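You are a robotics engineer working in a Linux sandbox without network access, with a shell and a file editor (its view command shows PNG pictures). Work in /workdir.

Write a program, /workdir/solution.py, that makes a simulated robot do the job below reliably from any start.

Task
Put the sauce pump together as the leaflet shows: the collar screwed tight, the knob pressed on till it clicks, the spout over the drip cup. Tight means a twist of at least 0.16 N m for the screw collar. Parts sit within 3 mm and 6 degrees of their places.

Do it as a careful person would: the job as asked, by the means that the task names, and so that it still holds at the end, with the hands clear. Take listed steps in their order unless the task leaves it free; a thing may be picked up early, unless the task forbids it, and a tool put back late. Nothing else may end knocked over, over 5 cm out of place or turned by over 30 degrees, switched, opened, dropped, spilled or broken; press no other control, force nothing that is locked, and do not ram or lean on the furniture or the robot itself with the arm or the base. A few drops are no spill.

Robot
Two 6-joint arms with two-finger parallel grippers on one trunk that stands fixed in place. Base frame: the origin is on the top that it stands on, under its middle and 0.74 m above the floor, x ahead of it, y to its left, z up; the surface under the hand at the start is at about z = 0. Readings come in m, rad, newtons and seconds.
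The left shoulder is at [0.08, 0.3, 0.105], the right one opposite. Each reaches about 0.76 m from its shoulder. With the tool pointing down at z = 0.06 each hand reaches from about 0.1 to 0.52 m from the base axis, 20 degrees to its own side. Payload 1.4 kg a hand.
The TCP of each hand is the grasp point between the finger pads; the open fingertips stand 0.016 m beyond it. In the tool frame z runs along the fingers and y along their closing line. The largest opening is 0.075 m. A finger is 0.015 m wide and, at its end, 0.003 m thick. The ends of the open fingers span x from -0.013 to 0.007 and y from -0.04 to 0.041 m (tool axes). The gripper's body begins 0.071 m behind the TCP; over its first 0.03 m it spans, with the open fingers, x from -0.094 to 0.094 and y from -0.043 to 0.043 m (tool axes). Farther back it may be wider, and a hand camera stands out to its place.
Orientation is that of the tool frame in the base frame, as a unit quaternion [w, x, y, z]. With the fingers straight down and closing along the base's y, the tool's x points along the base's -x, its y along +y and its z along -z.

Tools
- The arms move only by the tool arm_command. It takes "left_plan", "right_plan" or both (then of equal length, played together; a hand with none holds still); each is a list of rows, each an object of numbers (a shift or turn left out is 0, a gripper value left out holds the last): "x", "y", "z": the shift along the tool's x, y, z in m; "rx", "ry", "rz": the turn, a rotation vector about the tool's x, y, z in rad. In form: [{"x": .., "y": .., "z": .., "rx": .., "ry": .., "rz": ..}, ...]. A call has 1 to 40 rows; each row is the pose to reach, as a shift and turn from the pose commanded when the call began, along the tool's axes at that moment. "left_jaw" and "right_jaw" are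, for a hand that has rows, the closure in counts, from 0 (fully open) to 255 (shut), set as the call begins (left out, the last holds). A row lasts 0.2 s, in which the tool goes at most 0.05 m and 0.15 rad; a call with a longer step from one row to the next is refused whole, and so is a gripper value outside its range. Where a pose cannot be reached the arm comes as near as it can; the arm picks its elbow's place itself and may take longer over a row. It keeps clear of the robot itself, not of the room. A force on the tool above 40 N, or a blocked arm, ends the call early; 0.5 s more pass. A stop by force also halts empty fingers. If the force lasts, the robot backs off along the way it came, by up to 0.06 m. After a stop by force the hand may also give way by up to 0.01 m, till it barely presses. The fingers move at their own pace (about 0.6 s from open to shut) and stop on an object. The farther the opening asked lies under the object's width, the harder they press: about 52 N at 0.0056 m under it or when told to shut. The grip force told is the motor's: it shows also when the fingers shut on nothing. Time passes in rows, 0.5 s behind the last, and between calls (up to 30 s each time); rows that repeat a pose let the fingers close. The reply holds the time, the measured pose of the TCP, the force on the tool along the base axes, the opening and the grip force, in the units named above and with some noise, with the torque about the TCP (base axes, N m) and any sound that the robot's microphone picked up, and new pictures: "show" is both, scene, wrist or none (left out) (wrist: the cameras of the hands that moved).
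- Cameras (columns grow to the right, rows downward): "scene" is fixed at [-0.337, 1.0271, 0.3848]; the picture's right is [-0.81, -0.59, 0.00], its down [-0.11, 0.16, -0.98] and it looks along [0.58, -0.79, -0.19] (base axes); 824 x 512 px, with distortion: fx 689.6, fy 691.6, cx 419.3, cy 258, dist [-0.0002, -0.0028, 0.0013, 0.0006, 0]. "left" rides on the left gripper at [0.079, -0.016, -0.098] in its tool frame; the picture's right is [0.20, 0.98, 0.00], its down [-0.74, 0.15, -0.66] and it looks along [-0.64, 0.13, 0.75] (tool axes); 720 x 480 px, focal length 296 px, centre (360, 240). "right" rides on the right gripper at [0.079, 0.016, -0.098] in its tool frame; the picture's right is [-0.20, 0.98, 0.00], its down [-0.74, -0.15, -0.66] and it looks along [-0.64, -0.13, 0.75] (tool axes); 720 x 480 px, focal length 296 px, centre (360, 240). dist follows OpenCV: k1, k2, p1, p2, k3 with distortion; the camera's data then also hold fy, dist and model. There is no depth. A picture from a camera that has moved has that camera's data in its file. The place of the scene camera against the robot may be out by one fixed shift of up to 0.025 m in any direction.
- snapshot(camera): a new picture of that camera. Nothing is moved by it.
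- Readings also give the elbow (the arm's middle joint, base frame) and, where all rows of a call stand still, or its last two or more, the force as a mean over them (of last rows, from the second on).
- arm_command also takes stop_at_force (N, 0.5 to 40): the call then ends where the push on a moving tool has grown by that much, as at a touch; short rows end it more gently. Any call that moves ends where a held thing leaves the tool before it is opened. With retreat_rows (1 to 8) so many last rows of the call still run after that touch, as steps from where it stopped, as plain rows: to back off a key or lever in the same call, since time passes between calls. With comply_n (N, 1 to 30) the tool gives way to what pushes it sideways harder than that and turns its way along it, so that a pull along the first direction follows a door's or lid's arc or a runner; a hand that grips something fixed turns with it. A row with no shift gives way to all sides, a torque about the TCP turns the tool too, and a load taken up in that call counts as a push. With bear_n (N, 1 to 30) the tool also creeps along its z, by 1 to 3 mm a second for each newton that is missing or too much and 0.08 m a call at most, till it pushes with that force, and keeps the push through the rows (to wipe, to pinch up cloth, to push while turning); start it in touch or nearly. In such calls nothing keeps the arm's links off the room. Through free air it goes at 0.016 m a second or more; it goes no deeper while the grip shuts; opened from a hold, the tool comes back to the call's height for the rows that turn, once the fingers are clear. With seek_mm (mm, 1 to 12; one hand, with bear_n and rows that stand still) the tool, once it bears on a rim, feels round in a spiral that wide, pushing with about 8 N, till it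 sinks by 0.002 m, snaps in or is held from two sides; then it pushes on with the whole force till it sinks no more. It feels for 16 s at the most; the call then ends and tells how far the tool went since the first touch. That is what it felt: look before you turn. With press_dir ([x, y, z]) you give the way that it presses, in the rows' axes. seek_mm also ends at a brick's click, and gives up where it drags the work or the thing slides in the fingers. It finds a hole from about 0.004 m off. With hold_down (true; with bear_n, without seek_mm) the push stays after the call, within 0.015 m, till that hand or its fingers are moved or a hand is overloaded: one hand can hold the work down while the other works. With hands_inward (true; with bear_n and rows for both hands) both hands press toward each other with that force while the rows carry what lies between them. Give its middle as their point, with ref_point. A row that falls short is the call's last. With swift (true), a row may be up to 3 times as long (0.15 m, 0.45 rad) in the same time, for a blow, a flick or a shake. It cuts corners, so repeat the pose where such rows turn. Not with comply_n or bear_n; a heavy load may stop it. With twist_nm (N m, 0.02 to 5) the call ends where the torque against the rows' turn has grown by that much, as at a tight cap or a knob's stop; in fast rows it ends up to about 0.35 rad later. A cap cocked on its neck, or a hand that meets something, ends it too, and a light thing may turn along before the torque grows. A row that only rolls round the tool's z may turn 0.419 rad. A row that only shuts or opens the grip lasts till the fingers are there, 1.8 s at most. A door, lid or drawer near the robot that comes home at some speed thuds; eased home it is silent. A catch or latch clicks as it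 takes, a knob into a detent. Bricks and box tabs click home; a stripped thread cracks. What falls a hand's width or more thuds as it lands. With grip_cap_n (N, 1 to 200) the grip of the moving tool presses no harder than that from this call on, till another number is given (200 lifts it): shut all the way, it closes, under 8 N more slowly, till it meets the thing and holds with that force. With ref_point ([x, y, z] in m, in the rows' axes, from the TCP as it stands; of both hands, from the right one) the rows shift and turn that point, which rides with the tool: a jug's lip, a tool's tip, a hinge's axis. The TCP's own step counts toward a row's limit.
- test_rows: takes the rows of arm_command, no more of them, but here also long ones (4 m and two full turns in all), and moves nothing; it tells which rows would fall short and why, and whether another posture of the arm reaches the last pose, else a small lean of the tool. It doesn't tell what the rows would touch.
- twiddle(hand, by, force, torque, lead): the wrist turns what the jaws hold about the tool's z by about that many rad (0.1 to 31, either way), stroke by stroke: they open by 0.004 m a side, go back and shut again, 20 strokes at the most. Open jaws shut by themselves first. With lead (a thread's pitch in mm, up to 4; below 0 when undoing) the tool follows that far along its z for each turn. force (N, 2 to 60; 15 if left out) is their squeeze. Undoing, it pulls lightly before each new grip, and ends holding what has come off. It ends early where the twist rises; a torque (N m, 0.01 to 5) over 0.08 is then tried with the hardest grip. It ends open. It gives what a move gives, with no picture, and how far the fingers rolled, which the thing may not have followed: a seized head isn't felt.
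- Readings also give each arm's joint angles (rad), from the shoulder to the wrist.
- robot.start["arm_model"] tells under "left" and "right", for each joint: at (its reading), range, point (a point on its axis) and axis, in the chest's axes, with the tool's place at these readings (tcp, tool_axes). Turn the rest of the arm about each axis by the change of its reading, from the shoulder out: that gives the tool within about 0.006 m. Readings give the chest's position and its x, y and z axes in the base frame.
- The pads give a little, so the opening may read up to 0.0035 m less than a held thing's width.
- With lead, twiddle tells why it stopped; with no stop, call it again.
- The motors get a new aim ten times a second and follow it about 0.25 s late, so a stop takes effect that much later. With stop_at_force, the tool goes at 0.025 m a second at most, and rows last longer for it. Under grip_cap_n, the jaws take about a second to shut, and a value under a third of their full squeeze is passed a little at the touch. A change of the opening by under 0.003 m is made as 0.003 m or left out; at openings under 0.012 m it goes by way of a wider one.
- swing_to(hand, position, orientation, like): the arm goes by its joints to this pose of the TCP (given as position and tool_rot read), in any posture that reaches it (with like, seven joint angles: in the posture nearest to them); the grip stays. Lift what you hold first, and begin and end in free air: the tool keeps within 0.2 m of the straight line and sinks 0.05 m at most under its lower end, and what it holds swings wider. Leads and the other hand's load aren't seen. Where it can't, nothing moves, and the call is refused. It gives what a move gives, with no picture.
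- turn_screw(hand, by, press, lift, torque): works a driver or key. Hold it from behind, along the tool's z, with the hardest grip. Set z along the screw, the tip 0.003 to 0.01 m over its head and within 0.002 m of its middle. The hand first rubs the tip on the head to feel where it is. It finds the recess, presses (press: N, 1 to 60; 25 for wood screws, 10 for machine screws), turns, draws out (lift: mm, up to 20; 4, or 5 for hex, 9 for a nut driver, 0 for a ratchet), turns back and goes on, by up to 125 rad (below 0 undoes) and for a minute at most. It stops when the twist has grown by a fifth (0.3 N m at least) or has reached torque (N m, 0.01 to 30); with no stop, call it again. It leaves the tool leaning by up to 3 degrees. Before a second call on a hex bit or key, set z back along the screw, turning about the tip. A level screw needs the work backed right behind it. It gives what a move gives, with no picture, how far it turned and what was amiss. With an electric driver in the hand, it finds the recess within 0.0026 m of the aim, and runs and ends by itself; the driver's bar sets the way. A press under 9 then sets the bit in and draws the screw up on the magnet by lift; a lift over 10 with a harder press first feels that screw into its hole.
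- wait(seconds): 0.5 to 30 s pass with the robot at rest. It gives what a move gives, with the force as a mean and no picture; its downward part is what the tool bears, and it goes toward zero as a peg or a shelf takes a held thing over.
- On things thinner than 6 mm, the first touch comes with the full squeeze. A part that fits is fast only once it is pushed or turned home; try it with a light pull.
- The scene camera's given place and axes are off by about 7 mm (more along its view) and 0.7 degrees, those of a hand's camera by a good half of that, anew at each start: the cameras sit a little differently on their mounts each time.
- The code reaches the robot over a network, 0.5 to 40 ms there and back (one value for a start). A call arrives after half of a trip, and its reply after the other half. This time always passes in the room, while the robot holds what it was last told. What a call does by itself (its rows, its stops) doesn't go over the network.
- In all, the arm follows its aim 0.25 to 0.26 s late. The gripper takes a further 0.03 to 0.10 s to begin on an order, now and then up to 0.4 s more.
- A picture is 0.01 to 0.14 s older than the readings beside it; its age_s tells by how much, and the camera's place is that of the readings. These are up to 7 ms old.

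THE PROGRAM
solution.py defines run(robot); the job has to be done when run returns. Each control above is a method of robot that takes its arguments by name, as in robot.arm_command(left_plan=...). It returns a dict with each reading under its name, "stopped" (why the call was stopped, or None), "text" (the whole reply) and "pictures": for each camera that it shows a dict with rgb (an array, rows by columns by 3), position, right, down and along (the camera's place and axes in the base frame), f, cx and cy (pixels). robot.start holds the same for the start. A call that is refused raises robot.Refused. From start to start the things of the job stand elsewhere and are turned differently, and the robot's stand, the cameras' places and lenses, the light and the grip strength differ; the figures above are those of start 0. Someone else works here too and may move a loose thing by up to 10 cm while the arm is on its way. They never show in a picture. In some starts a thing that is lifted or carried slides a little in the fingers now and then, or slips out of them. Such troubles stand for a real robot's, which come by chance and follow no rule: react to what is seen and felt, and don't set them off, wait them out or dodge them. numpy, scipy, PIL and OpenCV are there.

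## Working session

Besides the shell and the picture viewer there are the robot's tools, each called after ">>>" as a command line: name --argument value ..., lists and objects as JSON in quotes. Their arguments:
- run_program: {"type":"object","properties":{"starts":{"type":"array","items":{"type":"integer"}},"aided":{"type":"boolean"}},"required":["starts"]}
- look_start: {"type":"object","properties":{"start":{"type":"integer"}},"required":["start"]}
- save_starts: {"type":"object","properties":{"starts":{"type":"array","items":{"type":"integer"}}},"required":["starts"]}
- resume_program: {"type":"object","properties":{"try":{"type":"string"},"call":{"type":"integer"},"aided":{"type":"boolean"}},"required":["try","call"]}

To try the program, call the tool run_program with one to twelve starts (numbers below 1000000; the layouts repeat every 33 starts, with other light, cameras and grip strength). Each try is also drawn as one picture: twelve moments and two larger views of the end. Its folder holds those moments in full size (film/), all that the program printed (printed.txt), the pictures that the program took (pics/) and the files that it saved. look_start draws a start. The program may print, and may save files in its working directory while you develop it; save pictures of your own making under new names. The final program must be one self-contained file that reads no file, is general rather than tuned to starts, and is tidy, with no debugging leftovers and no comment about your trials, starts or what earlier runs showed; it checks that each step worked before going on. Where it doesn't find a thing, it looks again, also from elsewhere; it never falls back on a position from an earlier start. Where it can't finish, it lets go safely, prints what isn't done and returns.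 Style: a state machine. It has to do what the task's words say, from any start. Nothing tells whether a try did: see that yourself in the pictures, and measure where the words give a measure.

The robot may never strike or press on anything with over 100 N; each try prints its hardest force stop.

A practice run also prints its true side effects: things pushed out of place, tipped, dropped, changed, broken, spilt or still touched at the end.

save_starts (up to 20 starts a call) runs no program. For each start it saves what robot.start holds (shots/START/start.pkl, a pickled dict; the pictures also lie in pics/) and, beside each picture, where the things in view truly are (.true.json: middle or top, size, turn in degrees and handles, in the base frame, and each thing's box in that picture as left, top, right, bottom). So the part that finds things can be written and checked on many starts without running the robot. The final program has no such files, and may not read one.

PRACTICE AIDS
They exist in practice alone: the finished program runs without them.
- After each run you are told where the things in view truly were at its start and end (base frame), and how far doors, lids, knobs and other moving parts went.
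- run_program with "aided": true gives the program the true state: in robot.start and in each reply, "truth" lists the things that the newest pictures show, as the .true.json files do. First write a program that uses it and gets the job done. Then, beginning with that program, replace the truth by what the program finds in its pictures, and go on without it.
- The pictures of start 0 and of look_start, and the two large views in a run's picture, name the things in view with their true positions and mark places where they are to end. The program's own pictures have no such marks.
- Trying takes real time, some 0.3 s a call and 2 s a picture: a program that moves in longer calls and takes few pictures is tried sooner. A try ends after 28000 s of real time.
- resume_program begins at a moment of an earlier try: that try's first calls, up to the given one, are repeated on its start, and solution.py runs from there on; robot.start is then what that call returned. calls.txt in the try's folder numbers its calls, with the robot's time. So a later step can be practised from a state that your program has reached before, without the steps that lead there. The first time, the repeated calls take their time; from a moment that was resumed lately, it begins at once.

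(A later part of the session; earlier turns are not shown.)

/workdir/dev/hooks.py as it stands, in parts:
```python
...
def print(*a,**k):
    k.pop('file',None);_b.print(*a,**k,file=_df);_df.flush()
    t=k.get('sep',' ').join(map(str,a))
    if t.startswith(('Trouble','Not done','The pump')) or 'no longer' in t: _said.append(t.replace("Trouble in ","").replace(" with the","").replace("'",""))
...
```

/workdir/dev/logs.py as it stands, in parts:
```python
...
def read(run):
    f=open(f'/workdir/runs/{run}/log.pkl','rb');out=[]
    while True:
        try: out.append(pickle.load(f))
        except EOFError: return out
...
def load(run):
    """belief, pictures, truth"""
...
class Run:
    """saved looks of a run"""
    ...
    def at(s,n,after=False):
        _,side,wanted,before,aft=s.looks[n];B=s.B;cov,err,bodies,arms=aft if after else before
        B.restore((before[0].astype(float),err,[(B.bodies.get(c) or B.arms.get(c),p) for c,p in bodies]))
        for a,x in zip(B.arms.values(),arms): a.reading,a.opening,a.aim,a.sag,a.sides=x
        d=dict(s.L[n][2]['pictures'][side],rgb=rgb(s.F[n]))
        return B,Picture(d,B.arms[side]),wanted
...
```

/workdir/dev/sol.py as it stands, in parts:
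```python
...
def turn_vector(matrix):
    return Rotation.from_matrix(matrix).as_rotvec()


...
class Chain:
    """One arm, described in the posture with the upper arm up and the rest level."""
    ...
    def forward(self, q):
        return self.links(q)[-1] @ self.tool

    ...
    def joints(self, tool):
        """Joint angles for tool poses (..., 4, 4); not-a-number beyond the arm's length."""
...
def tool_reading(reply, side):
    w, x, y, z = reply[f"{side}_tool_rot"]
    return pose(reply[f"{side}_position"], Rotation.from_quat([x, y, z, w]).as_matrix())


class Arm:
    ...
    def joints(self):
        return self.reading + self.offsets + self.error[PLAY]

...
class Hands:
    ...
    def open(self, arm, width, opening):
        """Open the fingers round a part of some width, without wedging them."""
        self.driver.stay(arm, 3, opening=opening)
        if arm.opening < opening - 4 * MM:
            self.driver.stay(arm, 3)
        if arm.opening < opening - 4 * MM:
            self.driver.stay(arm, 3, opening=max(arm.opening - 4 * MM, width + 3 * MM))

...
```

>>> run_program --starts '[10]' --aided true

```text
start 10: the program ran to its end; ended at 264 s after 88 calls; force stops 0; side effects: none; picture: runs/031_start10/film.png
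truly, at the start (base frame, m): pump base middle [0.342, 0.039, 0.019], turned 88.0 degrees; sauce jar middle [0.378, 0.386, 0.05], turned -114.0 degrees; drip cup middle [0.166, 0.113, 0.01], turned -132.0 degrees; pump lid middle [0.399, 0.233, 0.007], turned -94.0 degrees; pump barrel middle [0.225, 0.257, 0.052], turned 118.0 degrees; valve ball middle [0.464, 0.165, 0.008], turned 14.0 degrees; pump spring middle [0.42, 0.135, 0.031], turned -14.0 degrees; pump plunger middle [0.519, -0.239, 0.043], turned 122.0 degrees; portion ring middle [0.398, -0.38, 0.007], turned -154.0 degrees; pump spout middle [0.38, -0.292, 0.077], turned -94.0 degrees; screw collar middle [0.135, -0.235, 0.009], turned -93.0 degrees; pump knob middle [0.178, -0.098, 0.014], turned -76.0 degrees; drying holder middle [0.401, -0.218, 0.029], turned -92.0 degrees; leaflet middle [0.602, 0.073, 0.133], turned -89.0 degrees
truly, at the end (base frame, m): pump base middle [0.342, 0.039, 0.019], turned 88.0 degrees; sauce jar middle [0.378, 0.386, 0.05], turned -114.0 degrees; drip cup middle [0.166, 0.113, 0.01], turned -132.0 degrees; pump lid middle [0.399, 0.233, 0.007], turned -94.0 degrees; pump barrel middle [0.225, 0.257, 0.052], turned 118.0 degrees; valve ball middle [0.464, 0.165, 0.008], turned 14.0 degrees; pump spring middle [0.42, 0.135, 0.031], turned -14.0 degrees; pump plunger middle [0.519, -0.239, 0.043], turned 122.0 degrees; portion ring middle [0.398, -0.38, 0.007], turned -154.0 degrees; pump spout middle [0.38, -0.292, 0.077], turned -94.0 degrees; screw collar middle [0.135, -0.235, 0.009], turned -93.0 degrees; pump knob middle [0.178, -0.098, 0.014], turned -76.0 degrees; drying holder middle [0.401, -0.218, 0.029], turned -92.0 degrees; leaflet middle [0.602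, 0.073, 0.133], turned -89.0 degrees
A mean [ -2.1  -1.8   0.3  -8.4  -8.7 -10.9] std [2.2 2.2 2.7 1.7 3.7 2.6]
B mean [ -1.3  -3.   -3.  -12.5  -9.3 -10.1] std [1.5 3.1 4.8 4.8 2.5 1.7]
C mean [ -2.5  -2.6  -1.9 -10.5 -11.9 -11.9] std [0.9 2.4 3.  2.  1.6 1.6]
D mean [ -2.   -1.2   0.6  -8.9  -8.4 -10.4] std [2.7 2.3 1.7 2.2 3.6 1.7]
E mean [ -0.9  -2.5  -1.8 -11.9  -7.1  -9.5] std [1.9 2.2 2.5 2.1 2.9 2.3]
F mean [ -2.8  -0.8   0.7  -8.4 -10.  -12.7] std [1.1 1.9 3.  2.6 1.3 0.8]
A mean [-1.  -2.2  0.4 -9.8 -6.6 -9.3] std [1.2 3.  3.9 4.  2.  2.8]
B mean [ -2.1  -3.7  -2.3 -12.4  -8.1 -11.1] std [1.9 2.  3.8 3.7 4.  2. ]
C mean [ -2.2  -2.4   0.3  -9.7  -7.1 -10.9] std [1.  1.9 3.  1.9 2.7 1.3]
D mean [ -2.1  -2.5   0.6  -8.2  -7.  -10.3] std [0.8 3.4 6.1 4.9 2.4 1.8]
E mean [ -2.7  -2.4   1.6  -8.4  -7.8 -11.8] std [1.9 2.8 4.1 3.5 2.6 2.3]
F mean [ -2.6  -3.4  -0.3 -10.3  -7.4 -10.1] std [1.2 3.1 5.2 5.2 2.5 2.9]
```

```bash
cd /workdir/dev; export OMP_NUM_THREADS=1; cat > x2.py <<'E'
from logs import *
X=np.load('al.npy');res=X[:,6:12]-X[:,:6];print(np.corrcoef(res.T))
ch=Chain('left');q=X[:,24:30]
d=np.array([np.r_[(ch.forward(a+b)-ch.forward(a))[:3,3]*1e3,turn_vector(ch.forward(a+b)[:3,:3]@ch.forward(a)[:3,:3].T)*1e3] for a,b in zip(q,res)])
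print(d.std(0))
L=read('029_start110')
import itertools
print([ (k,x[0]) for k,x in enumerate(L[290:300],290)])
for k in range(290,300):
    if L[k][0]=='arm_command':
        p=L[k][1]['right_plan'];print(k,len(p),np.array([[r[c] for c in ('x','y','z')] for r in p[-6:]]).round(4).tolist(),L[k][2]['right_position'],L[k][2]['text'][:60])
E
python x2.py
```

```text
[[ 1.    0.01  0.04  0.    0.67  0.62]
 [ 0.01  1.   -0.75  0.56 -0.05  0.07]
 [ 0.04 -0.75  1.   -0.84  0.12  0.02]
 [ 0.    0.56 -0.84  1.   -0.08 -0.03]
 [ 0.67 -0.05  0.12 -0.08  1.    0.48]
 [ 0.62  0.07  0.02 -0.03  0.48  1.  ]]
[0.71 0.69 0.9  3.17 3.46 3.18]
[(290, 'snapshot'), (291, 'arm_command'), (292, 'snapshot'), (293, 'test_rows'), (294, 'arm_command'), (295, 'snapshot'), (296, 'arm_command'), (297, 'snapshot'), (298, 'arm_command'), (299, 'arm_command')]
291 8 [[-0.0014, 0.002, -0.01], [-0.0014, 0.002, -0.01], [-0.0014, 0.0025, -0.0055], [-0.0015, 0.0032, -0.001], [-0.0015, 0.0032, -0.001], [-0.0015, 0.0032, -0.001]] [0.304, 0.116, 0.1481] clock: 409.7
left_position: [0.3264, 0.2985, 0.2738]
left_to
294 9 [[-0.001, 0.004, 0.0328], [0.0005, 0.0035, 0.0419], [0.0025, 0.0038, 0.0467], [0.0034, 0.0039, 0.0466], [0.0034, 0.0039, 0.0466], [0.0034, 0.0039, 0.0466]] [0.3103, 0.138, 0.1053] clock: 412.3
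left_position: [0.3263, 0.2985, 0.2738]
left_to
296 8 [[-0.0031, -0.0037, -0.014], [-0.0031, -0.0037, -0.014], [-0.0025, -0.0036, -0.0081], [-0.0019, -0.0034, -0.0023], [-0.0019, -0.0034, -0.0023], [-0.0019, -0.0034, -0.0023]] [0.3122, 0.1387, 0.1119] clock: 414.6
left_position: [0.3262, 0.2985, 0.2738]
left_to
298 8 [[0.003, -0.0002, -0.0084], [0.003, -0.0002, -0.0084], [0.003, -0.0001, -0.0029], [0.003, 0.0001, 0.0027], [0.003, 0.0001, 0.0027], [0.003, 0.0001, 0.0027]] [0.3123, 0.1374, 0.1041] clock: 416.8
left_position: [0.3262, 0.2985, 0.2739]
left_to
299 3 [[0.0, 0.0, 0.0], [0.0, 0.0, 0.0], [0.0, 0.0, 0.0]] [0.3123, 0.1378, 0.1042] clock: 418.1
left_position: [0.3262, 0.2985, 0.2739]
left_to
```

```bash
cd /workdir/dev; export OMP_NUM_THREADS=1; cat > x2.py <<'E'
from logs import *
np.set_printoptions(precision=1)
R=Run('029_start110');r0=None
for n in (290,292,295,297,301):
    B,pic,w=R.at(n);a=pic.arm
    if n==295: r0=a.reading.copy();a0=a.aim.copy()
    print(n,'lag',(a.aim-a.reading)*1e3,a.sides,'sag',a.sag*1e3,'' if r0 is None else (a.reading-r0)*1e3)
    if n==297: last=a.aim
from collections import defaultdict
print('298',(a.chain.joints(tool_reading(R.L[298][2],'right'))-r0)*1e3,r0)
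import re
for f in sorted(glob.glob('/workdir/runs/029_start*/dbg.txt')):
    s=[]
    for l in open(f):
        if l.startswith('   at grip'): s.append(l[11:l.index(']')+1])
        if l.startswith('   shut at'):
            if len(s)>1 and '108' not in f: print(f[-11:-8],*s,*([l[11:-1]] if l[11:-1]!=s[-1] else []))
            s=[]
E
python x2.py | head -50
```

```text
290 lag [ 2.4  3.8  0.5 -8.8 12.5 12.7] [ 1.  1.  1. -1.  1.  1.] sag [ 1.6  1.  -1.3  0.2  4.5  3.7] 
292 lag [ -0.7   3.1   6.3 -14.1   3.6   7. ] [ 1.  1.  1. -1.  1.  1.] sag [-1.5  0.3  4.5 -5.1 -4.4 -2. ] 
295 lag [-1.2  4.6 -4.6 -5.8 -8.4  3.2] [ 1.  1.  1. -1. -1.  1.] sag [-2.   1.8 -6.4  3.2 -0.4 -5.8] [0. 0. 0. 0. 0. 0.]
297 lag [ -2.7   3.2  11.2 -17.8   0.9   6.1] [ 1.  1.  1. -1.  1.  1.] sag [-3.5  0.4  9.4 -8.8 -7.1 -2.9] [  1.5   1.6 -27.   20.1  10.3  -7.1]
301 lag [ -0.7  -2.2   4.2 -12.7   2.9   5.4] [ 1.  1. -1.  1.  1.  1.] sag [ -1.5  -5.    6.  -21.7  -5.1  -3.6] [ -2.8   6.4 -78.8  88.9   1.8  -5.4]
298 [-2.4  5.5 -5.2  3.3  2.9 -7. ] [ 1.   0.5  1.3  0.7  1.5 -0.1]
100 [ 1.53 -0.16  2.47] [-0.4  -0.53 -1.44]
100 [ 0.21 -0.66  1.52] [-0.54  0.46 -0.9 ]
100 [ 2.5  -1.57  0.46] [-3.5   0.61 -0.39] [ 0.9  -0.22 -0.44]
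100 [-0.71 -1.32 -2.12] [ 0.84 -0.18  0.88]
100 [ 2.01 -0.74  2.01] [-1.17  1.89  0.36]
100 [-1.56  1.14  2.31] [2.37 2.06 0.27] [-1.04 -0.58 -0.05]
100 [-2.45  1.57  2.62] [ 0.99 -0.12 -1.71] [ 0.25 -0.35  1.09]
101 [-0.79  3.14 -1.79] [ 0.22 -1.74  1.47]
101 [-1.91  1.93 -1.87] [ 0.28 -0.69 -0.32]
101 [-0.16 -0.9   1.72] [-0.47  2.26  0.16]
101 [-0.92  0.91  1.51] [1.45 0.26 0.22]
101 [ 0.55 -0.22  1.59] [-0.65  0.34 -1.29]
101 [-0.06  0.6   1.86] [ 0.1  -0.67  0.15]
103 [0.09 0.15 2.41] [ 0.33  0.95 -1.79] [-0.52  0.25  0.89]
103 [0.1  0.48 2.24] [-0.47 -0.63 -1.13]
104 [-1.35 -1.52 -2.11] [ 2.5  -0.98 -0.22] [ 0.48  0.26 -0.15]
104 [-0.09  0.83  1.85] [-0.04  2.24  0.66]
104 [1.65 1.33 2.04] [-1.99 -0.02  0.13]
104 [1.01 0.09 2.13] [-2.12  1.91 -0.12] [ 0.68  0.26 -0.02]
110 [-1.31 -2.13  0.75] [ 1.33  2.18 -0.95] [-0.52 -0.47 -0.35]
110 [ 0.94  1.01 -1.57] [-0.47  0.25 -0.19]
110 [1.03 0.26 2.97] [-0.51 -0.83 -3.87] [-0.54  0.51  3.86]
110 [ 0.19 -1.11  2.56] [ 0.14  0.75 -0.04]
110 [ 2.03 -0.89  2.45] [-1.15  0.14 -1.43]
110 [ 1.47 -0.54  2.42] [-2.35  0.01  0.73]
110 [ 2.23 -1.96 -0.22] [-1.45  1.55  4.31] [-0.14  0.09 -1.09]
110 [-0.58 -1.92  3.19] [-1.34  1.51 -1.61] [-1.58 -0.24  0.7 ]
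110 [ 0.24  0.12 -2.13] [1.14 0.37 0.59]
111 [-1.55  1.88 -1.51] [ 0.5  -0.82 -0.77]
111 [-0.4   0.42 -1.62] [0.   0.54 1.05]
125 [-1.7   0.39  1.69] [-1.48  0.15 -1.49]
125 [-0.04 -0.64  1.55] [-0.37  0.32 -0.68]
125 [-2.85 -0.7   0.12] [ 1.1  -0.54 -1.13]
125 [-0.04 -0.64  1.72] [ 0.09  0.24 -0.88]
125 [ 0.25 -1.26  2.67] [-0.31  1.55 -1.8 ] [-0.95  0.47 -0.14]
125 [0.37 1.27 1.93] [ 0.71 -0.15 -2.2 ] [ 0.72 -0.3   1.13]
125 [ 0.5  -0.27  2.6 ] [-0.55 -1.01 -1.09]
```

```bash
cd /workdir/dev; export OMP_NUM_THREADS=1; python mk.py; python mk.py dev devrun; python smoke.py; wc -l src/*; cat src/k_job.py
```

```text
smoke ok
   172 src/a_geometry.py
   118 src/b_shape.py
   244 src/c_models.py
   124 src/d_picture.py
   450 src/e_belief.py
   328 src/f_search.py
   148 src/g_driver.py
   201 src/h_room.py
   383 src/i_planner.py
   283 src/j_hands.py
   481 src/k_job.py
  2932 total
# ---------------------------------------------------------------------------
# The job: a state machine. Each state is a method that returns the next one.
# ---------------------------------------------------------------------------

SURVEYS = [
    [(0, 0.25, 0.27, 28, 0), (-25, 0.25, 0.27, 28, 0), (-50, 0.25, 0.27, 28, 0), (-74, 0.24, 0.27, 28, 0),
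     (-80, 0.3, 0.23, 22, -105), (-72, 0.22, 0.225, 18, -80), (-50, 0.22, 0.225, 18, -55),
     (-45, 0.28, 0.23, 22, 70), (-35, 0.33, 0.25, 30, 35, 12), (-28, 0.22, 0.225, 18, -85),
     (0, 0.22, 0.225, 18, -110), (-3, 0.28, 0.23, 22, -78), (-3, 0.22, 0.225, 18, -45)],
    [(18, 0.22, 0.225, 18, -80), (40, 0.22, 0.225, 18, -80), (65, 0.22, 0.225, 18, -80), (70, 0.23, 0.27, 28, 0),
     (45, 0.23, 0.27, 28, 0), (20, 0.25, 0.27, 28, 0), (-12, 0.3, 0.25, 28, -25), (-38, 0.3, 0.25, 28, -30),
     (-62, 0.3, 0.25, 28, -25), (-85, 0.27, 0.25, 28, -50), (-65, 0.28, 0.225, 20, 50), (-20, 0.25, 0.225, 20, 95),
     (5, 0.26, 0.225, 20, 60)],
]
FEELERS = [(0, 0, 0), (0, 0, 0), (1, 0, 0), (-1, 0, 0), (0, 1, 2), (0, -1, -2), (2, 0, -2), (-2, 0, 2)]
STEEPEST = {"collar": 25 * DEG, "knob": 33 * DEG}
ON_THE_RIM = [pose(np.array([x, y, 5]) * MM) for x, y in ((0, 6), (0, -6), (4, 0), (-4, 0))]
HIDDEN = ("ball", "spring")
TIGHT = 0.26
MOST_TURNS = 4.5
TRIES = 14


class Job:
    def __init__(self, robot):
        self.hands = Hands(robot)
        self.belief, self.driver, self.room = self.hands.belief, self.hands.driver, self.hands.room
        self.bodies, self.planner = self.belief.bodies, Planner(self.belief, self.room)
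        self.steps, self.faults, self.surveys, self.pictures = list(STEPS), [], 0, []
        self.plan, self.goal, self.free_force, self.lag = None, None, 0.0, 0.0
        self.start_step()

    step = property(lambda self: self.steps[0])
    part = property(lambda self: self.bodies[self.step.name])
    arm = property(lambda self: self.plan.arm)

    def start_step(self):
        self.tries, self.misfits, self.fastenings, self.failed_plans = 0, 0, 0, []
        self.placed, self.twists, self.turned = False, [0.1], 0.0

    def run(self):
        rescues = {self.approach: self.back_away, self.grasp: self.back_away, self.lift: self.take_up,
                   self.carry: self.take_up, self.insert: self.take_up, self.take_up: self.take_up,
                   self.screw: self.release, self.regrip: self.release, self.press: self.release,
                   self.release: self.release, self.check: self.back_away, self.back_away: self.back_away,
                   self.inspect: self.finish, self.give_up: self.finish, self.finish: None}
        state = self.begin
        while state is not None:
            print(f"{self.driver.reply['clock']:.0f} #{self.driver.robot.n} {state.__name__}")  # dbg
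            try:
                state = state()
            except (Trouble, np.linalg.LinAlgError) as trouble:
                print(f"Trouble in '{state.__name__}'" + (f" with the {self.step.name}" if self.steps else ""), trouble, sep=": ")
                if str(trouble) == IN_THE_WAY and self.plan is not None:
                    with contextlib.suppress(Trouble):
                        self.hands.make_way(self.arm, self.arm.world())
                state = rescues.get(state, self.survey)
                self.tries += 3 if state == self.survey else 1
                if self.tries >= TRIES and state not in (None, self.finish):
                    state = self.give_up

    # Finding things

    def begin(self):
        for arm in self.belief.arms.values():
            self.hands.rise(arm)
        return self.survey

    def survey(self):
        """Look over the table, and find in the pictures what is not yet found."""
        for arm in self.belief.arms.values():
            for bearing, *entry in SURVEYS[self.surveys % len(SURVEYS)] if self.belief.held(arm) is None else ():
                q = ring_posture(arm, bearing + self.surveys // len(SURVEYS) * 7 % 22, *entry)
                if self.hands.clear(arm, q[None], arm.opening, 0.015)[0]:
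                    with contextlib.suppress(NoWay):
                        self.hands.travel(arm, q)
                        self.hands.look(arm)
                        self.pictures.append(self.hands.picture)
        if not self.surveys:
            self.belief.calibrate(self.pictures)
        self.surveys, self.pictures = self.surveys + 1, self.pictures[-40:]
        for body in self.hands.missing():
            self.belief.forget(body)
        search, base = Search(self.belief, self.pictures), self.bodies["base"]
        for body in self.bodies.values():
            if body.pose is None:
                search.find(body, *((base.world()[:2, 3], 0.55) if base.known() else (np.zeros(2), 1.0)))
        self.room.open_up()
        print("  missing", [body.name for body in self.bodies.values() if not body.known()])  # dbg
        return self.survey if self.surveys == 1 and len(self.belief.known()) < len(self.bodies) else self.resume

    def find_again(self):
        """Look for a thing that seems to have left its place, first round that place."""
        body, self.pictures, seen = self.hands.missing()[0], [], []
        place, trusted = middle_of(body) * [1, 1, 0], body.doubts() < 2
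        before = [body.world()] * (body.name == "base")
        body.doubted.append(body.ends())
        for fits in self.hands.look_round(place + 0.02 * EZ, 0.12, 6, body):
            self.pictures.append(self.hands.picture)
            seen.append(fits[body].good or sum(fit.good for each, fit in fits.items() if each.root() is body) > 1)
            if trusted and seen == [True, True]:
                return self.resume
        body.pose = None
        search = Search(self.belief, self.pictures)
        for body.fallen in (True,) if body.fallen else (False, True):
            if search.find(body, place[:2], 0.2 if body.fallen else 0.16, before):
                print("  found", body.name, (middle_of(body) - place) / MM, middle_of(body) / MM, body.world()[:3, 2])  # dbg
                self.room.open_up()
                return self.resume
        return self.survey

    def resume(self):
        if self.hands.missing():
            return self.find_again
        if not (self.part.known() and self.bodies["base"].known()):
            self.part.fallen = self.bodies["base"].known()
            raise Trouble("it is not found" if self.bodies["base"].known() else "the base is not found")
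        return self.carry if isinstance(self.part.carrier, Arm) else self.choose

    # Taking a part

    def choose(self):
        """Pick the hand and the grip for the next part."""
        plans = (self.planner.fastenings if self.placed else self.planner.plans)(self.step, self.failed_plans)
        self.pictures, self.misfits, self.hands.wariness = [], 0, WARINESS
        if not plans:
            self.part.misses = 2
            raise Trouble("no hand can bring it in")
        plans.sort(key=lambda plan: plan.cost)
        self.plan = next((plan for plan in plans if not self.failed_plans
                          or not self.driver.forbids(plan.arm, self.part.world() @ plan.twin @ plan.grip)), plans[0])
        print(f"  {self.step.name} {self.arm.side} cost {self.plan.cost:.1f} tilt {np.arccos(-self.grip()[2, 2]) / DEG:.0f} relay {self.plan.relay is not None}")  # dbg
        return self.approach

    def grip(self):
        return self.part.world() @ self.plan.twin @ self.plan.grip

    def standoff(self):
        return self.grip() @ pose(-STANDOFF * EZ)

    def lifted(self, tool):
        return shifted(tool, (self.step.rest if self.placed else self.planner.rise(self.step, self.part.world())) * EZ)

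    def approach(self):
        """Look at the part from close by, then bring the open fingers before it."""
        arm, part, planned = self.arm, self.part, self.grip()
        self.hands.make_way(arm, self.standoff())
        top = moved(part.world(), np.concatenate(part.shape.hulls))[:, 2].max()
        self.hands.come_near(arm, self.standoff(), self.grip()[:3, 2], self.plan.opening, part, top + 0.035)
        self.hands.watch(arm, part)
        if np.linalg.norm(step_between(planned, self.grip())[3:]) > 9 * DEG:
            raise Trouble("it is turned otherwise than it seemed")
        self.hands.align(arm, self.standoff, self.grip()[:3, 2], part, 1.3 * MM)
        if not self.driver.allows(arm, arm.joints_for(np.array([self.grip(), self.lifted(self.grip())]))):
            raise Trouble("the robot would not take it in this way")
        return self.grasp

    def grasp(self):
        """Bring the fingers round the part and shut them."""
        arm, part = self.arm, self.part
        self.hands.slide(arm, self.grip(), speed=0.05)
        for _ in range(2):
            self.hands.look(arm)
            miss = (self.grip() - arm.world())[:3, 3]
            print("   at grip", miss / MM, self.hands.last)  # dbg
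            if np.linalg.norm(miss[:2]) < 2.5 * MM and abs(miss[2]) < 1.5 * MM:
                break
            self.hands.come_again(arm, self.grip())
        print("   shut at", (self.grip() - arm.world())[:3, 3] / MM)  # dbg
        self.driver.stay(arm, 3, opening=0.0, grip_cap_n=self.step.squeeze)
        print(f"   opening {arm.opening / MM:.1f} of {self.plan.width / MM:.1f}", self.driver.reply[f"{arm.side}_grasp_force"])  # dbg
        if not -5 * MM < arm.opening - self.plan.width < 2.5 * MM:
            part.misses = 2
            raise Trouble("the fingers did not shut on it")
        self.belief.hand_over(part, arm)
        self.belief.centre(part, (self.plan.twin @ self.plan.grip)[:3, 3])
        if self.placed:
            self.goal = Goal(self.bodies[self.step.carrier], self.step.seat, self.plan.twin)
            return self.fastening()
        self.goal = None
        return self.lift

    def lift(self):
        self.hands.slide(self.arm, self.lifted(self.arm.world()), speed=0.05)
        self.hands.watch(self.arm, self.part)
        print("   held", step_between(inverse(self.plan.twin @ self.plan.grip), self.part.pose) / np.repeat([MM, DEG], 3), self.hands.last)  # dbg
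        return self.carry

    # Putting it in

    def tool_for(self, height):
        return self.goal.place(height) @ inverse(self.part.pose)

    def hover(self):
        return self.tool_for(self.goal.gates[0] + HOVER)

    def height(self):
        return self.goal.height(self.part)

    def carry(self):
        """Bring the part over its seat or, if that does not work from this grip, over a place to put it down."""
        arm, part = self.arm, self.part
        for put_down in (False, True):
            if put_down or self.misfits == 2:
                self.plan.relay = self.planner.spot(self.step, self.plan)
            goals = self.planner.goals(self.step, self.plan)
            for self.goal in (goals[2 * self.misfits:] + goals)[:4]:
                with contextlib.suppress(NoWay):
                    self.hands.make_way(arm, self.hover())
                    self.hands.come_near(arm, self.hover(), -EZ, None, self.goal.carrier or part)
                    self.hands.watch(arm, self.goal.carrier or part)
                    return self.insert
        self.goal = None
        raise Trouble("no way to its place")

    def lower(self, height, speed, straight=False):
        """Move the part to some height. Tells how hard it then bears on something."""
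        arm, aim = self.arm, height - self.lag
        tool = shifted(arm.world(), (aim - self.height()) * EZ) if straight else self.tool_for(aim)
        try:
            self.hands.slide(arm, tool, NO_WRENCH, speed, stop_at_force=15)
        except Stopped as stop:
            print("   ", stop)  # dbg
            return np.inf
        place, home = self.part.world(), self.goal.place(self.height())
        print(f"   to {height / MM:.1f}: {self.height() / MM:.1f}", (place - home)[:2, 3] / MM, turn_vector(place[:3, :3] @ home[:3, :3].T) / DEG, f"{self.driver.force(arm)[2] - self.free_force:.1f} N")  # dbg
        return np.inf if np.linalg.norm((place - home)[:2, 3]) > 4.5 * MM else self.driver.force(arm)[2] - self.free_force

    def hang(self, height, speed, straight=False):
        """Lower the part to a height at which it should hang free, and learn by how much the arm stays short."""
        force = self.lower(height, speed, straight)
        if force < 2.5:
            self.lag = np.clip(self.lag + self.height() - height - 0.7 * MM, 0, 4 * MM)
        return force

    def sink(self, height, speed):
        """Lower the part in short steps until it is under some height or is borne. Tells whether it is far enough."""
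        lowest, stalls = self.goal.floor - (15 * MM if self.goal.bears else MM), 0
        while self.height() > height and stalls < 2:
            before = self.height()
            force = self.lower(max(before - 4 * MM, lowest), speed, straight=True)
            stalls = 2 if force > 11 else (stalls + 1 + (force > 4.5)) * (before - self.height() < 1.2 * MM)
        depth = self.goal.gates[-1] - self.goal.floor
        if 2 * MM < depth < 5 * MM and height < self.goal.gates[-1]:
            aside = np.linalg.norm((self.part.world() - self.goal.place(self.height()))[:2, 3])
            return self.height() < self.goal.gates[-1] - 1.6 * MM and aside < (4.5 if self.step.gates[0] > 0.02 else 3) * MM
        return self.height() < max(height, self.goal.floor + np.clip(depth / 2.5, 2.8 * MM, 6 * MM))

    def descend(self):
        """Bring the part slowly through each narrow opening under it. Tells whether it has come all the way."""
        arm, goal = self.arm, self.goal
        for gate in goal.gates[goal.gates < self.height()]:
            if gate == goal.gates[0]:
                self.hands.align(arm, self.hover, -EZ, self.part, 0.6 * MM)
                self.free_force, self.lag = self.driver.force(arm)[2], 0.0
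                self.hang(max(gate + 1.5 * MM, goal.floor), 0.005, straight=True)
            elif self.hang(gate + 6 * MM, 0.015) > 11:
                return False
            else:
                self.hands.look(arm)
                self.hang(gate + 4 * MM, 0.008)
                self.lower(max(gate + 1.5 * MM, goal.floor), 0.005, straight=True)
            if not self.sink(max(gate - 2 * MM, goal.floor + MM), 0.003):
                return False
            self.hands.look(arm)
            print(f"   seen {self.height() / MM:.1f}", self.hands.last)  # dbg
            if gate == goal.gates[0] and gate > goal.floor + 14 * MM and not self.sink(gate - 8 * MM, 0.006):
                return False
        if self.height() > goal.floor + 8 * MM and self.hang(goal.floor + 4 * MM, 0.012) > 11:
            return False
        return self.sink(goal.floor + (-12 * MM if goal.bears else MM), 0.005)

    def insert(self):
        """Lower the part until it is borne or may be let go. Where it bears too early, try a little aside."""
        arm, goal, self.driver.heard = self.arm, self.goal, ""
        sight = about(EZ, np.arctan2(*(self.part.world() - arm.camera_at(arm.joints()))[1::-1, 3]))
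        for along, across, askew in FEELERS:
            goal.aside, goal.askew = sight @ [along, across, 0] * 0.9 * MM, askew * DEG
            if self.descend() or goal.carrier is None:
                self.placed = self.plan.relay is None and self.step.rest > 0
                upright_enough = self.placed and arm.world()[2, 2] < -np.cos(STEEPEST[self.step.name])
                return self.fastening() if upright_enough else self.release
            self.lower(goal.gates[goal.gates > self.height() - 8 * MM].min(initial=goal.gates[0]) + 9 * MM, 0.02, True)
            self.jolted()
            self.hands.wariness = min(self.hands.wariness + 0.08, 0.86) if self.hands.wariness >= WARINESS else self.hands.wariness
        self.misfits += 1
        raise Trouble("it does not go in")

    def fastening(self):
        return self.screw if self.step.name == "collar" else self.press

    def bear(self, tool, force, speed):
        """Go to a tool pose at whatever height the part allows, and push the part down with some force."""
        arm = self.arm
        self.hands.slide(arm, shifted(tool, (arm.world() - tool)[2, 3] * EZ), push(-force * EZ, self.part.world()[:3, 3]), speed)

    def screw(self):
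        """One stroke clockwise, in short turns after each of which the twist is read."""
        arm, part = self.arm, self.part
        end, other_end = self.planner.sweep(arm, part, self.plan.opening)
        start, axis, angle, wound = arm.world(), part.world(), 0.0, 0.0
        while not self.part.fast and angle > end:
            idle = min(np.percentile(self.twists, 30), 0.2)
            short = min(3 * DEG if self.twists[-1] > idle + 0.07 else 10 * DEG, angle - end)
            angle, self.turned = angle - short, self.turned + short
            self.bear(spun(start, axis, angle), 5, 0.08)
            self.twists.append(self.driver.twist(arm))
            wound += short * (self.twists[-1] > idle + 0.15)
            self.part.fast = min(self.twists[-2:]) > idle + TIGHT or self.twists[-1] > idle + 1.4 * TIGHT or wound > 45 * DEG
        self.bear(arm.world(), 0, 0.05)
        self.hands.look(arm)
        print(f"   {self.turned / DEG:.0f} deg, z {self.height() / MM:.1f}", np.array(self.twists[-int(-angle / (7 * DEG)) - 4:]), self.hands.last)  # dbg
        if self.part.fast and self.height() > 3.5 * MM:
            self.part.fast = False
            for angle in np.arange(angle, other_end, 20 * DEG):
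                self.bear(spun(start, axis, angle), 3, 0.08)
            raise Trouble("it has jammed on its thread")
        idling = self.turned > 2 * 2 * np.pi and self.height() > self.step.rest - 1.5 * MM
        if idling or self.turned > MOST_TURNS * 2 * np.pi:
            self.turned = 0.0
            raise Trouble("its thread does not take")
        return self.release if self.part.fast else self.regrip

    def regrip(self):
        """Let go of the collar and turn the hand back round it."""
        arm, part = self.arm, self.part
        self.let_go(upright(0, 0, self.height(), yaw_of(inverse(self.goal.home()) @ part.world())), 1.0)
        back = self.planner.sweep(arm, part, arm.opening)[1]
        self.driver.follow(arm, arm.joints_for(spun(arm.world(), part.world(), np.linspace(0, back, 12)[1:])), 0.8)
        self.plan.twin = upright(0, 0, 0, back) @ self.plan.twin
        return self.grasp

    def press(self):
        """Push the knob down ever harder until it clicks, then ease off."""
        arm, start, force = self.arm, self.arm.world(), 2
        while not self.clicked() and force < 34:
            before = self.height()
            self.bear(start, force, 0.02)
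            place, home = self.part.world(), self.goal.place(self.height())  # dbg
            print(f"   press {force} z {self.height() / MM:.1f}", (place - home)[:2, 3] / MM, turn_vector(place[:3, :3] @ home[:3, :3].T) / DEG, self.driver.force(arm), self.driver.heard)  # dbg
            force += 2 * (before - self.height() < 0.6 * MM)
        for force in np.arange(force - 4, 0, -4):
            self.bear(start, force, 0.02)
        self.hands.slide(arm, shifted(start, -self.step.rest * self.clicked() * EZ), NO_WRENCH, 0.015)
        return self.release

    def clicked(self):
        return any(sound in self.driver.heard for sound in ("snap", "click"))

    def jolted(self):
        """What is put together has been touched, and may have moved."""
        self.belief.loosen(self.bodies["base"], spread([0.7, 0.7, 0.02], [0.02, 0.02, 0.4]))
        for step in STEPS[:len(STEPS) - len(self.steps)]:
            self.belief.jolted(self.bodies[step.name], step.seat, step.play)

    def let_go(self, over_seat, vagueness=0.0):
        """Open the fingers; the part is then taken to be on its seat, or so far over it."""
        self.hands.slide(self.arm, self.arm.world(), NO_WRENCH)
        self.hands.open(self.arm, self.plan.width, self.plan.opening)
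        self.jolted()
        self.belief.put(self.part, self.goal.carrier, self.goal.seat @ over_seat,
                        self.step.play + spread([0, 0, vagueness], 0))

    def release(self):
        self.part.fast = self.part.fast or (self.placed and self.part.name == "knob" and self.clicked())
        if self.part.carrier is self.arm:
            loose = self.placed and not self.part.fast
            self.let_go(pose(self.height() * loose * EZ), 1.0 * loose)
        self.hands.back_out(self.arm)
        return self.check

    # Checking

    def off_seat(self, body, seat):
        """Whether a part that can be seen is farther from its seat than its play explains."""
        miss = np.abs(step_between(seat, body.pose)) * (body.name not in HIDDEN)
        return (miss > np.r_[[3.5 * MM] * 3, [6 * DEG] * 2, 6 * DEG if body.kind.period else np.inf]).any()

    def seen_on_seat(self):
        """Whether the part shows on its seat; the ball and the spring show only down the barrel."""
        part = self.part
        if part.name in HIDDEN:
            shares = self.hands.colours_in(self.bodies["barrel"])
            print("   peek", shares and {k: round(float(v), 2) for k, v in shares.items()}, self.hands.last)  # dbg
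            return shares is None or (shares["red"] > 0.05 if part.name == "ball" else shares["grey"] + shares["pale"] > 0.01)
        seen = self.hands.look(self.arm, part)[part].good
        if part.name == "lid":
            self.belief.prefer(self.hands.picture, part, ON_THE_RIM)
        print("   seated", step_between(self.goal.seat, part.pose) / np.repeat([MM, DEG], 3), self.hands.last, self.driver.heard)  # dbg
        return seen or self.part.fast or any(fits[part].quality > 0.15 and fits[part].count > 30
                                        for fits in self.hands.look_round(middle_of(part), 0.03, 4, part))

    def check(self):
        """See that the part is where it was to go."""
        part, goal = self.part, self.goal
        if self.plan.relay is not None:
            self.hands.watch(self.arm, part)
            self.tries += 1
            return self.choose if self.tries < TRIES else self.give_up
        if not self.seen_on_seat():
            self.lose()
            raise Trouble("it is not on its seat")
        loose = self.placed and not self.part.fast
        if not self.part.fast and self.off_seat(part, shifted(goal.seat, loose * np.clip(self.height(), 0, self.step.rest) * EZ)):
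            self.placed = False
            raise Trouble("it does not sit right")
        self.fastenings += loose
        if not loose or self.fastenings > 2:
            print(f"The {part.name} is on, but it does not get fast." if loose else f"The {part.name} is in place.")
            self.faults += [part.name] * loose
            self.steps.pop(0)
            self.start_step()
        if self.steps and self.step.name == STOP: return None  # dbg
        return self.resume if self.steps else self.inspect

    def inspect(self):
        """A last look at the whole pump."""
        bodies = [self.bodies[step.name] for step in STEPS]
        for body in bodies:
            body.misses = 0
        for _ in self.hands.look_round(middle_of(self.bodies["lid"]), 0.08, 3):
            print("   ", self.hands.last)  # dbg
        for step, body in zip(STEPS, bodies):
            print("   ", body.name, step_between(step.seat, body.pose) / np.repeat([MM, DEG], 3))  # dbg
            if not body.fast and (body.misses >= 3 or self.off_seat(body, step.seat)):
                print(f"The {body.name} no longer sits right.")
                self.faults.append(body.name)
        return self.finish

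    # Getting out of trouble

    def lose(self):
        """The part has fallen, and may lie on its side."""
        self.belief.hand_over(self.part, None)
        self.part.misses, self.part.fallen, self.placed = 2, True, False

    def back_away(self):
        """Take the empty hand away from the part, which is then tried in another way."""
        if self.arm.opening < self.plan.opening - 4 * MM:
            self.hands.open(self.arm, self.plan.width, self.plan.opening)
        self.hands.back_out(self.arm)
        self.failed_plans.append(self.plan)
        return self.resume

    def take_up(self):
        """Lift the part clear and see how it lies in the fingers; if it has left them, look for it."""
        arm = self.arm
        self.driver.stay(arm, 2)
        if arm.opening < EMPTY:
            self.lose()
            return self.back_away
        over_goal = self.goal is not None and np.linalg.norm((self.part.world() - self.goal.place(0))[:2, 3]) < 0.03
        self.hands.shift(arm, (0.03 + (max(self.goal.gates[0] - self.height(), 0) if over_goal else 0)) * EZ)
        if over_goal:
            self.jolted()
        self.driver.pin(arm)
        self.hands.examine(arm)
        return self.resume

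    def give_up(self):
        """Put down what a hand holds, on whatever is under it."""
        if self.steps and isinstance(self.part.carrier, Arm):
            with contextlib.suppress(Trouble):
                down = moved(self.part.world(), np.concatenate(self.part.shape.hulls))[:, 2].min()
                self.hands.shift(self.arm, -down * EZ, 0.02, wrench=NO_WRENCH, stop_at_force=10)
            self.hands.open(self.arm, self.plan.width, self.plan.opening)
            self.belief.hand_over(self.part, None)
            self.hands.back_out(self.arm)
        return self.finish

    def finish(self):
        """Say how far the job has got, and take the hands away."""
        undone = self.faults + [step.name for step in self.steps]
        print("Not done: " + ", ".join(undone) if undone else "The pump is put together.")
        for arm in self.belief.arms.values():
            self.hands.park(arm)
        return None


def run(robot):
    Job(robot).run()
```

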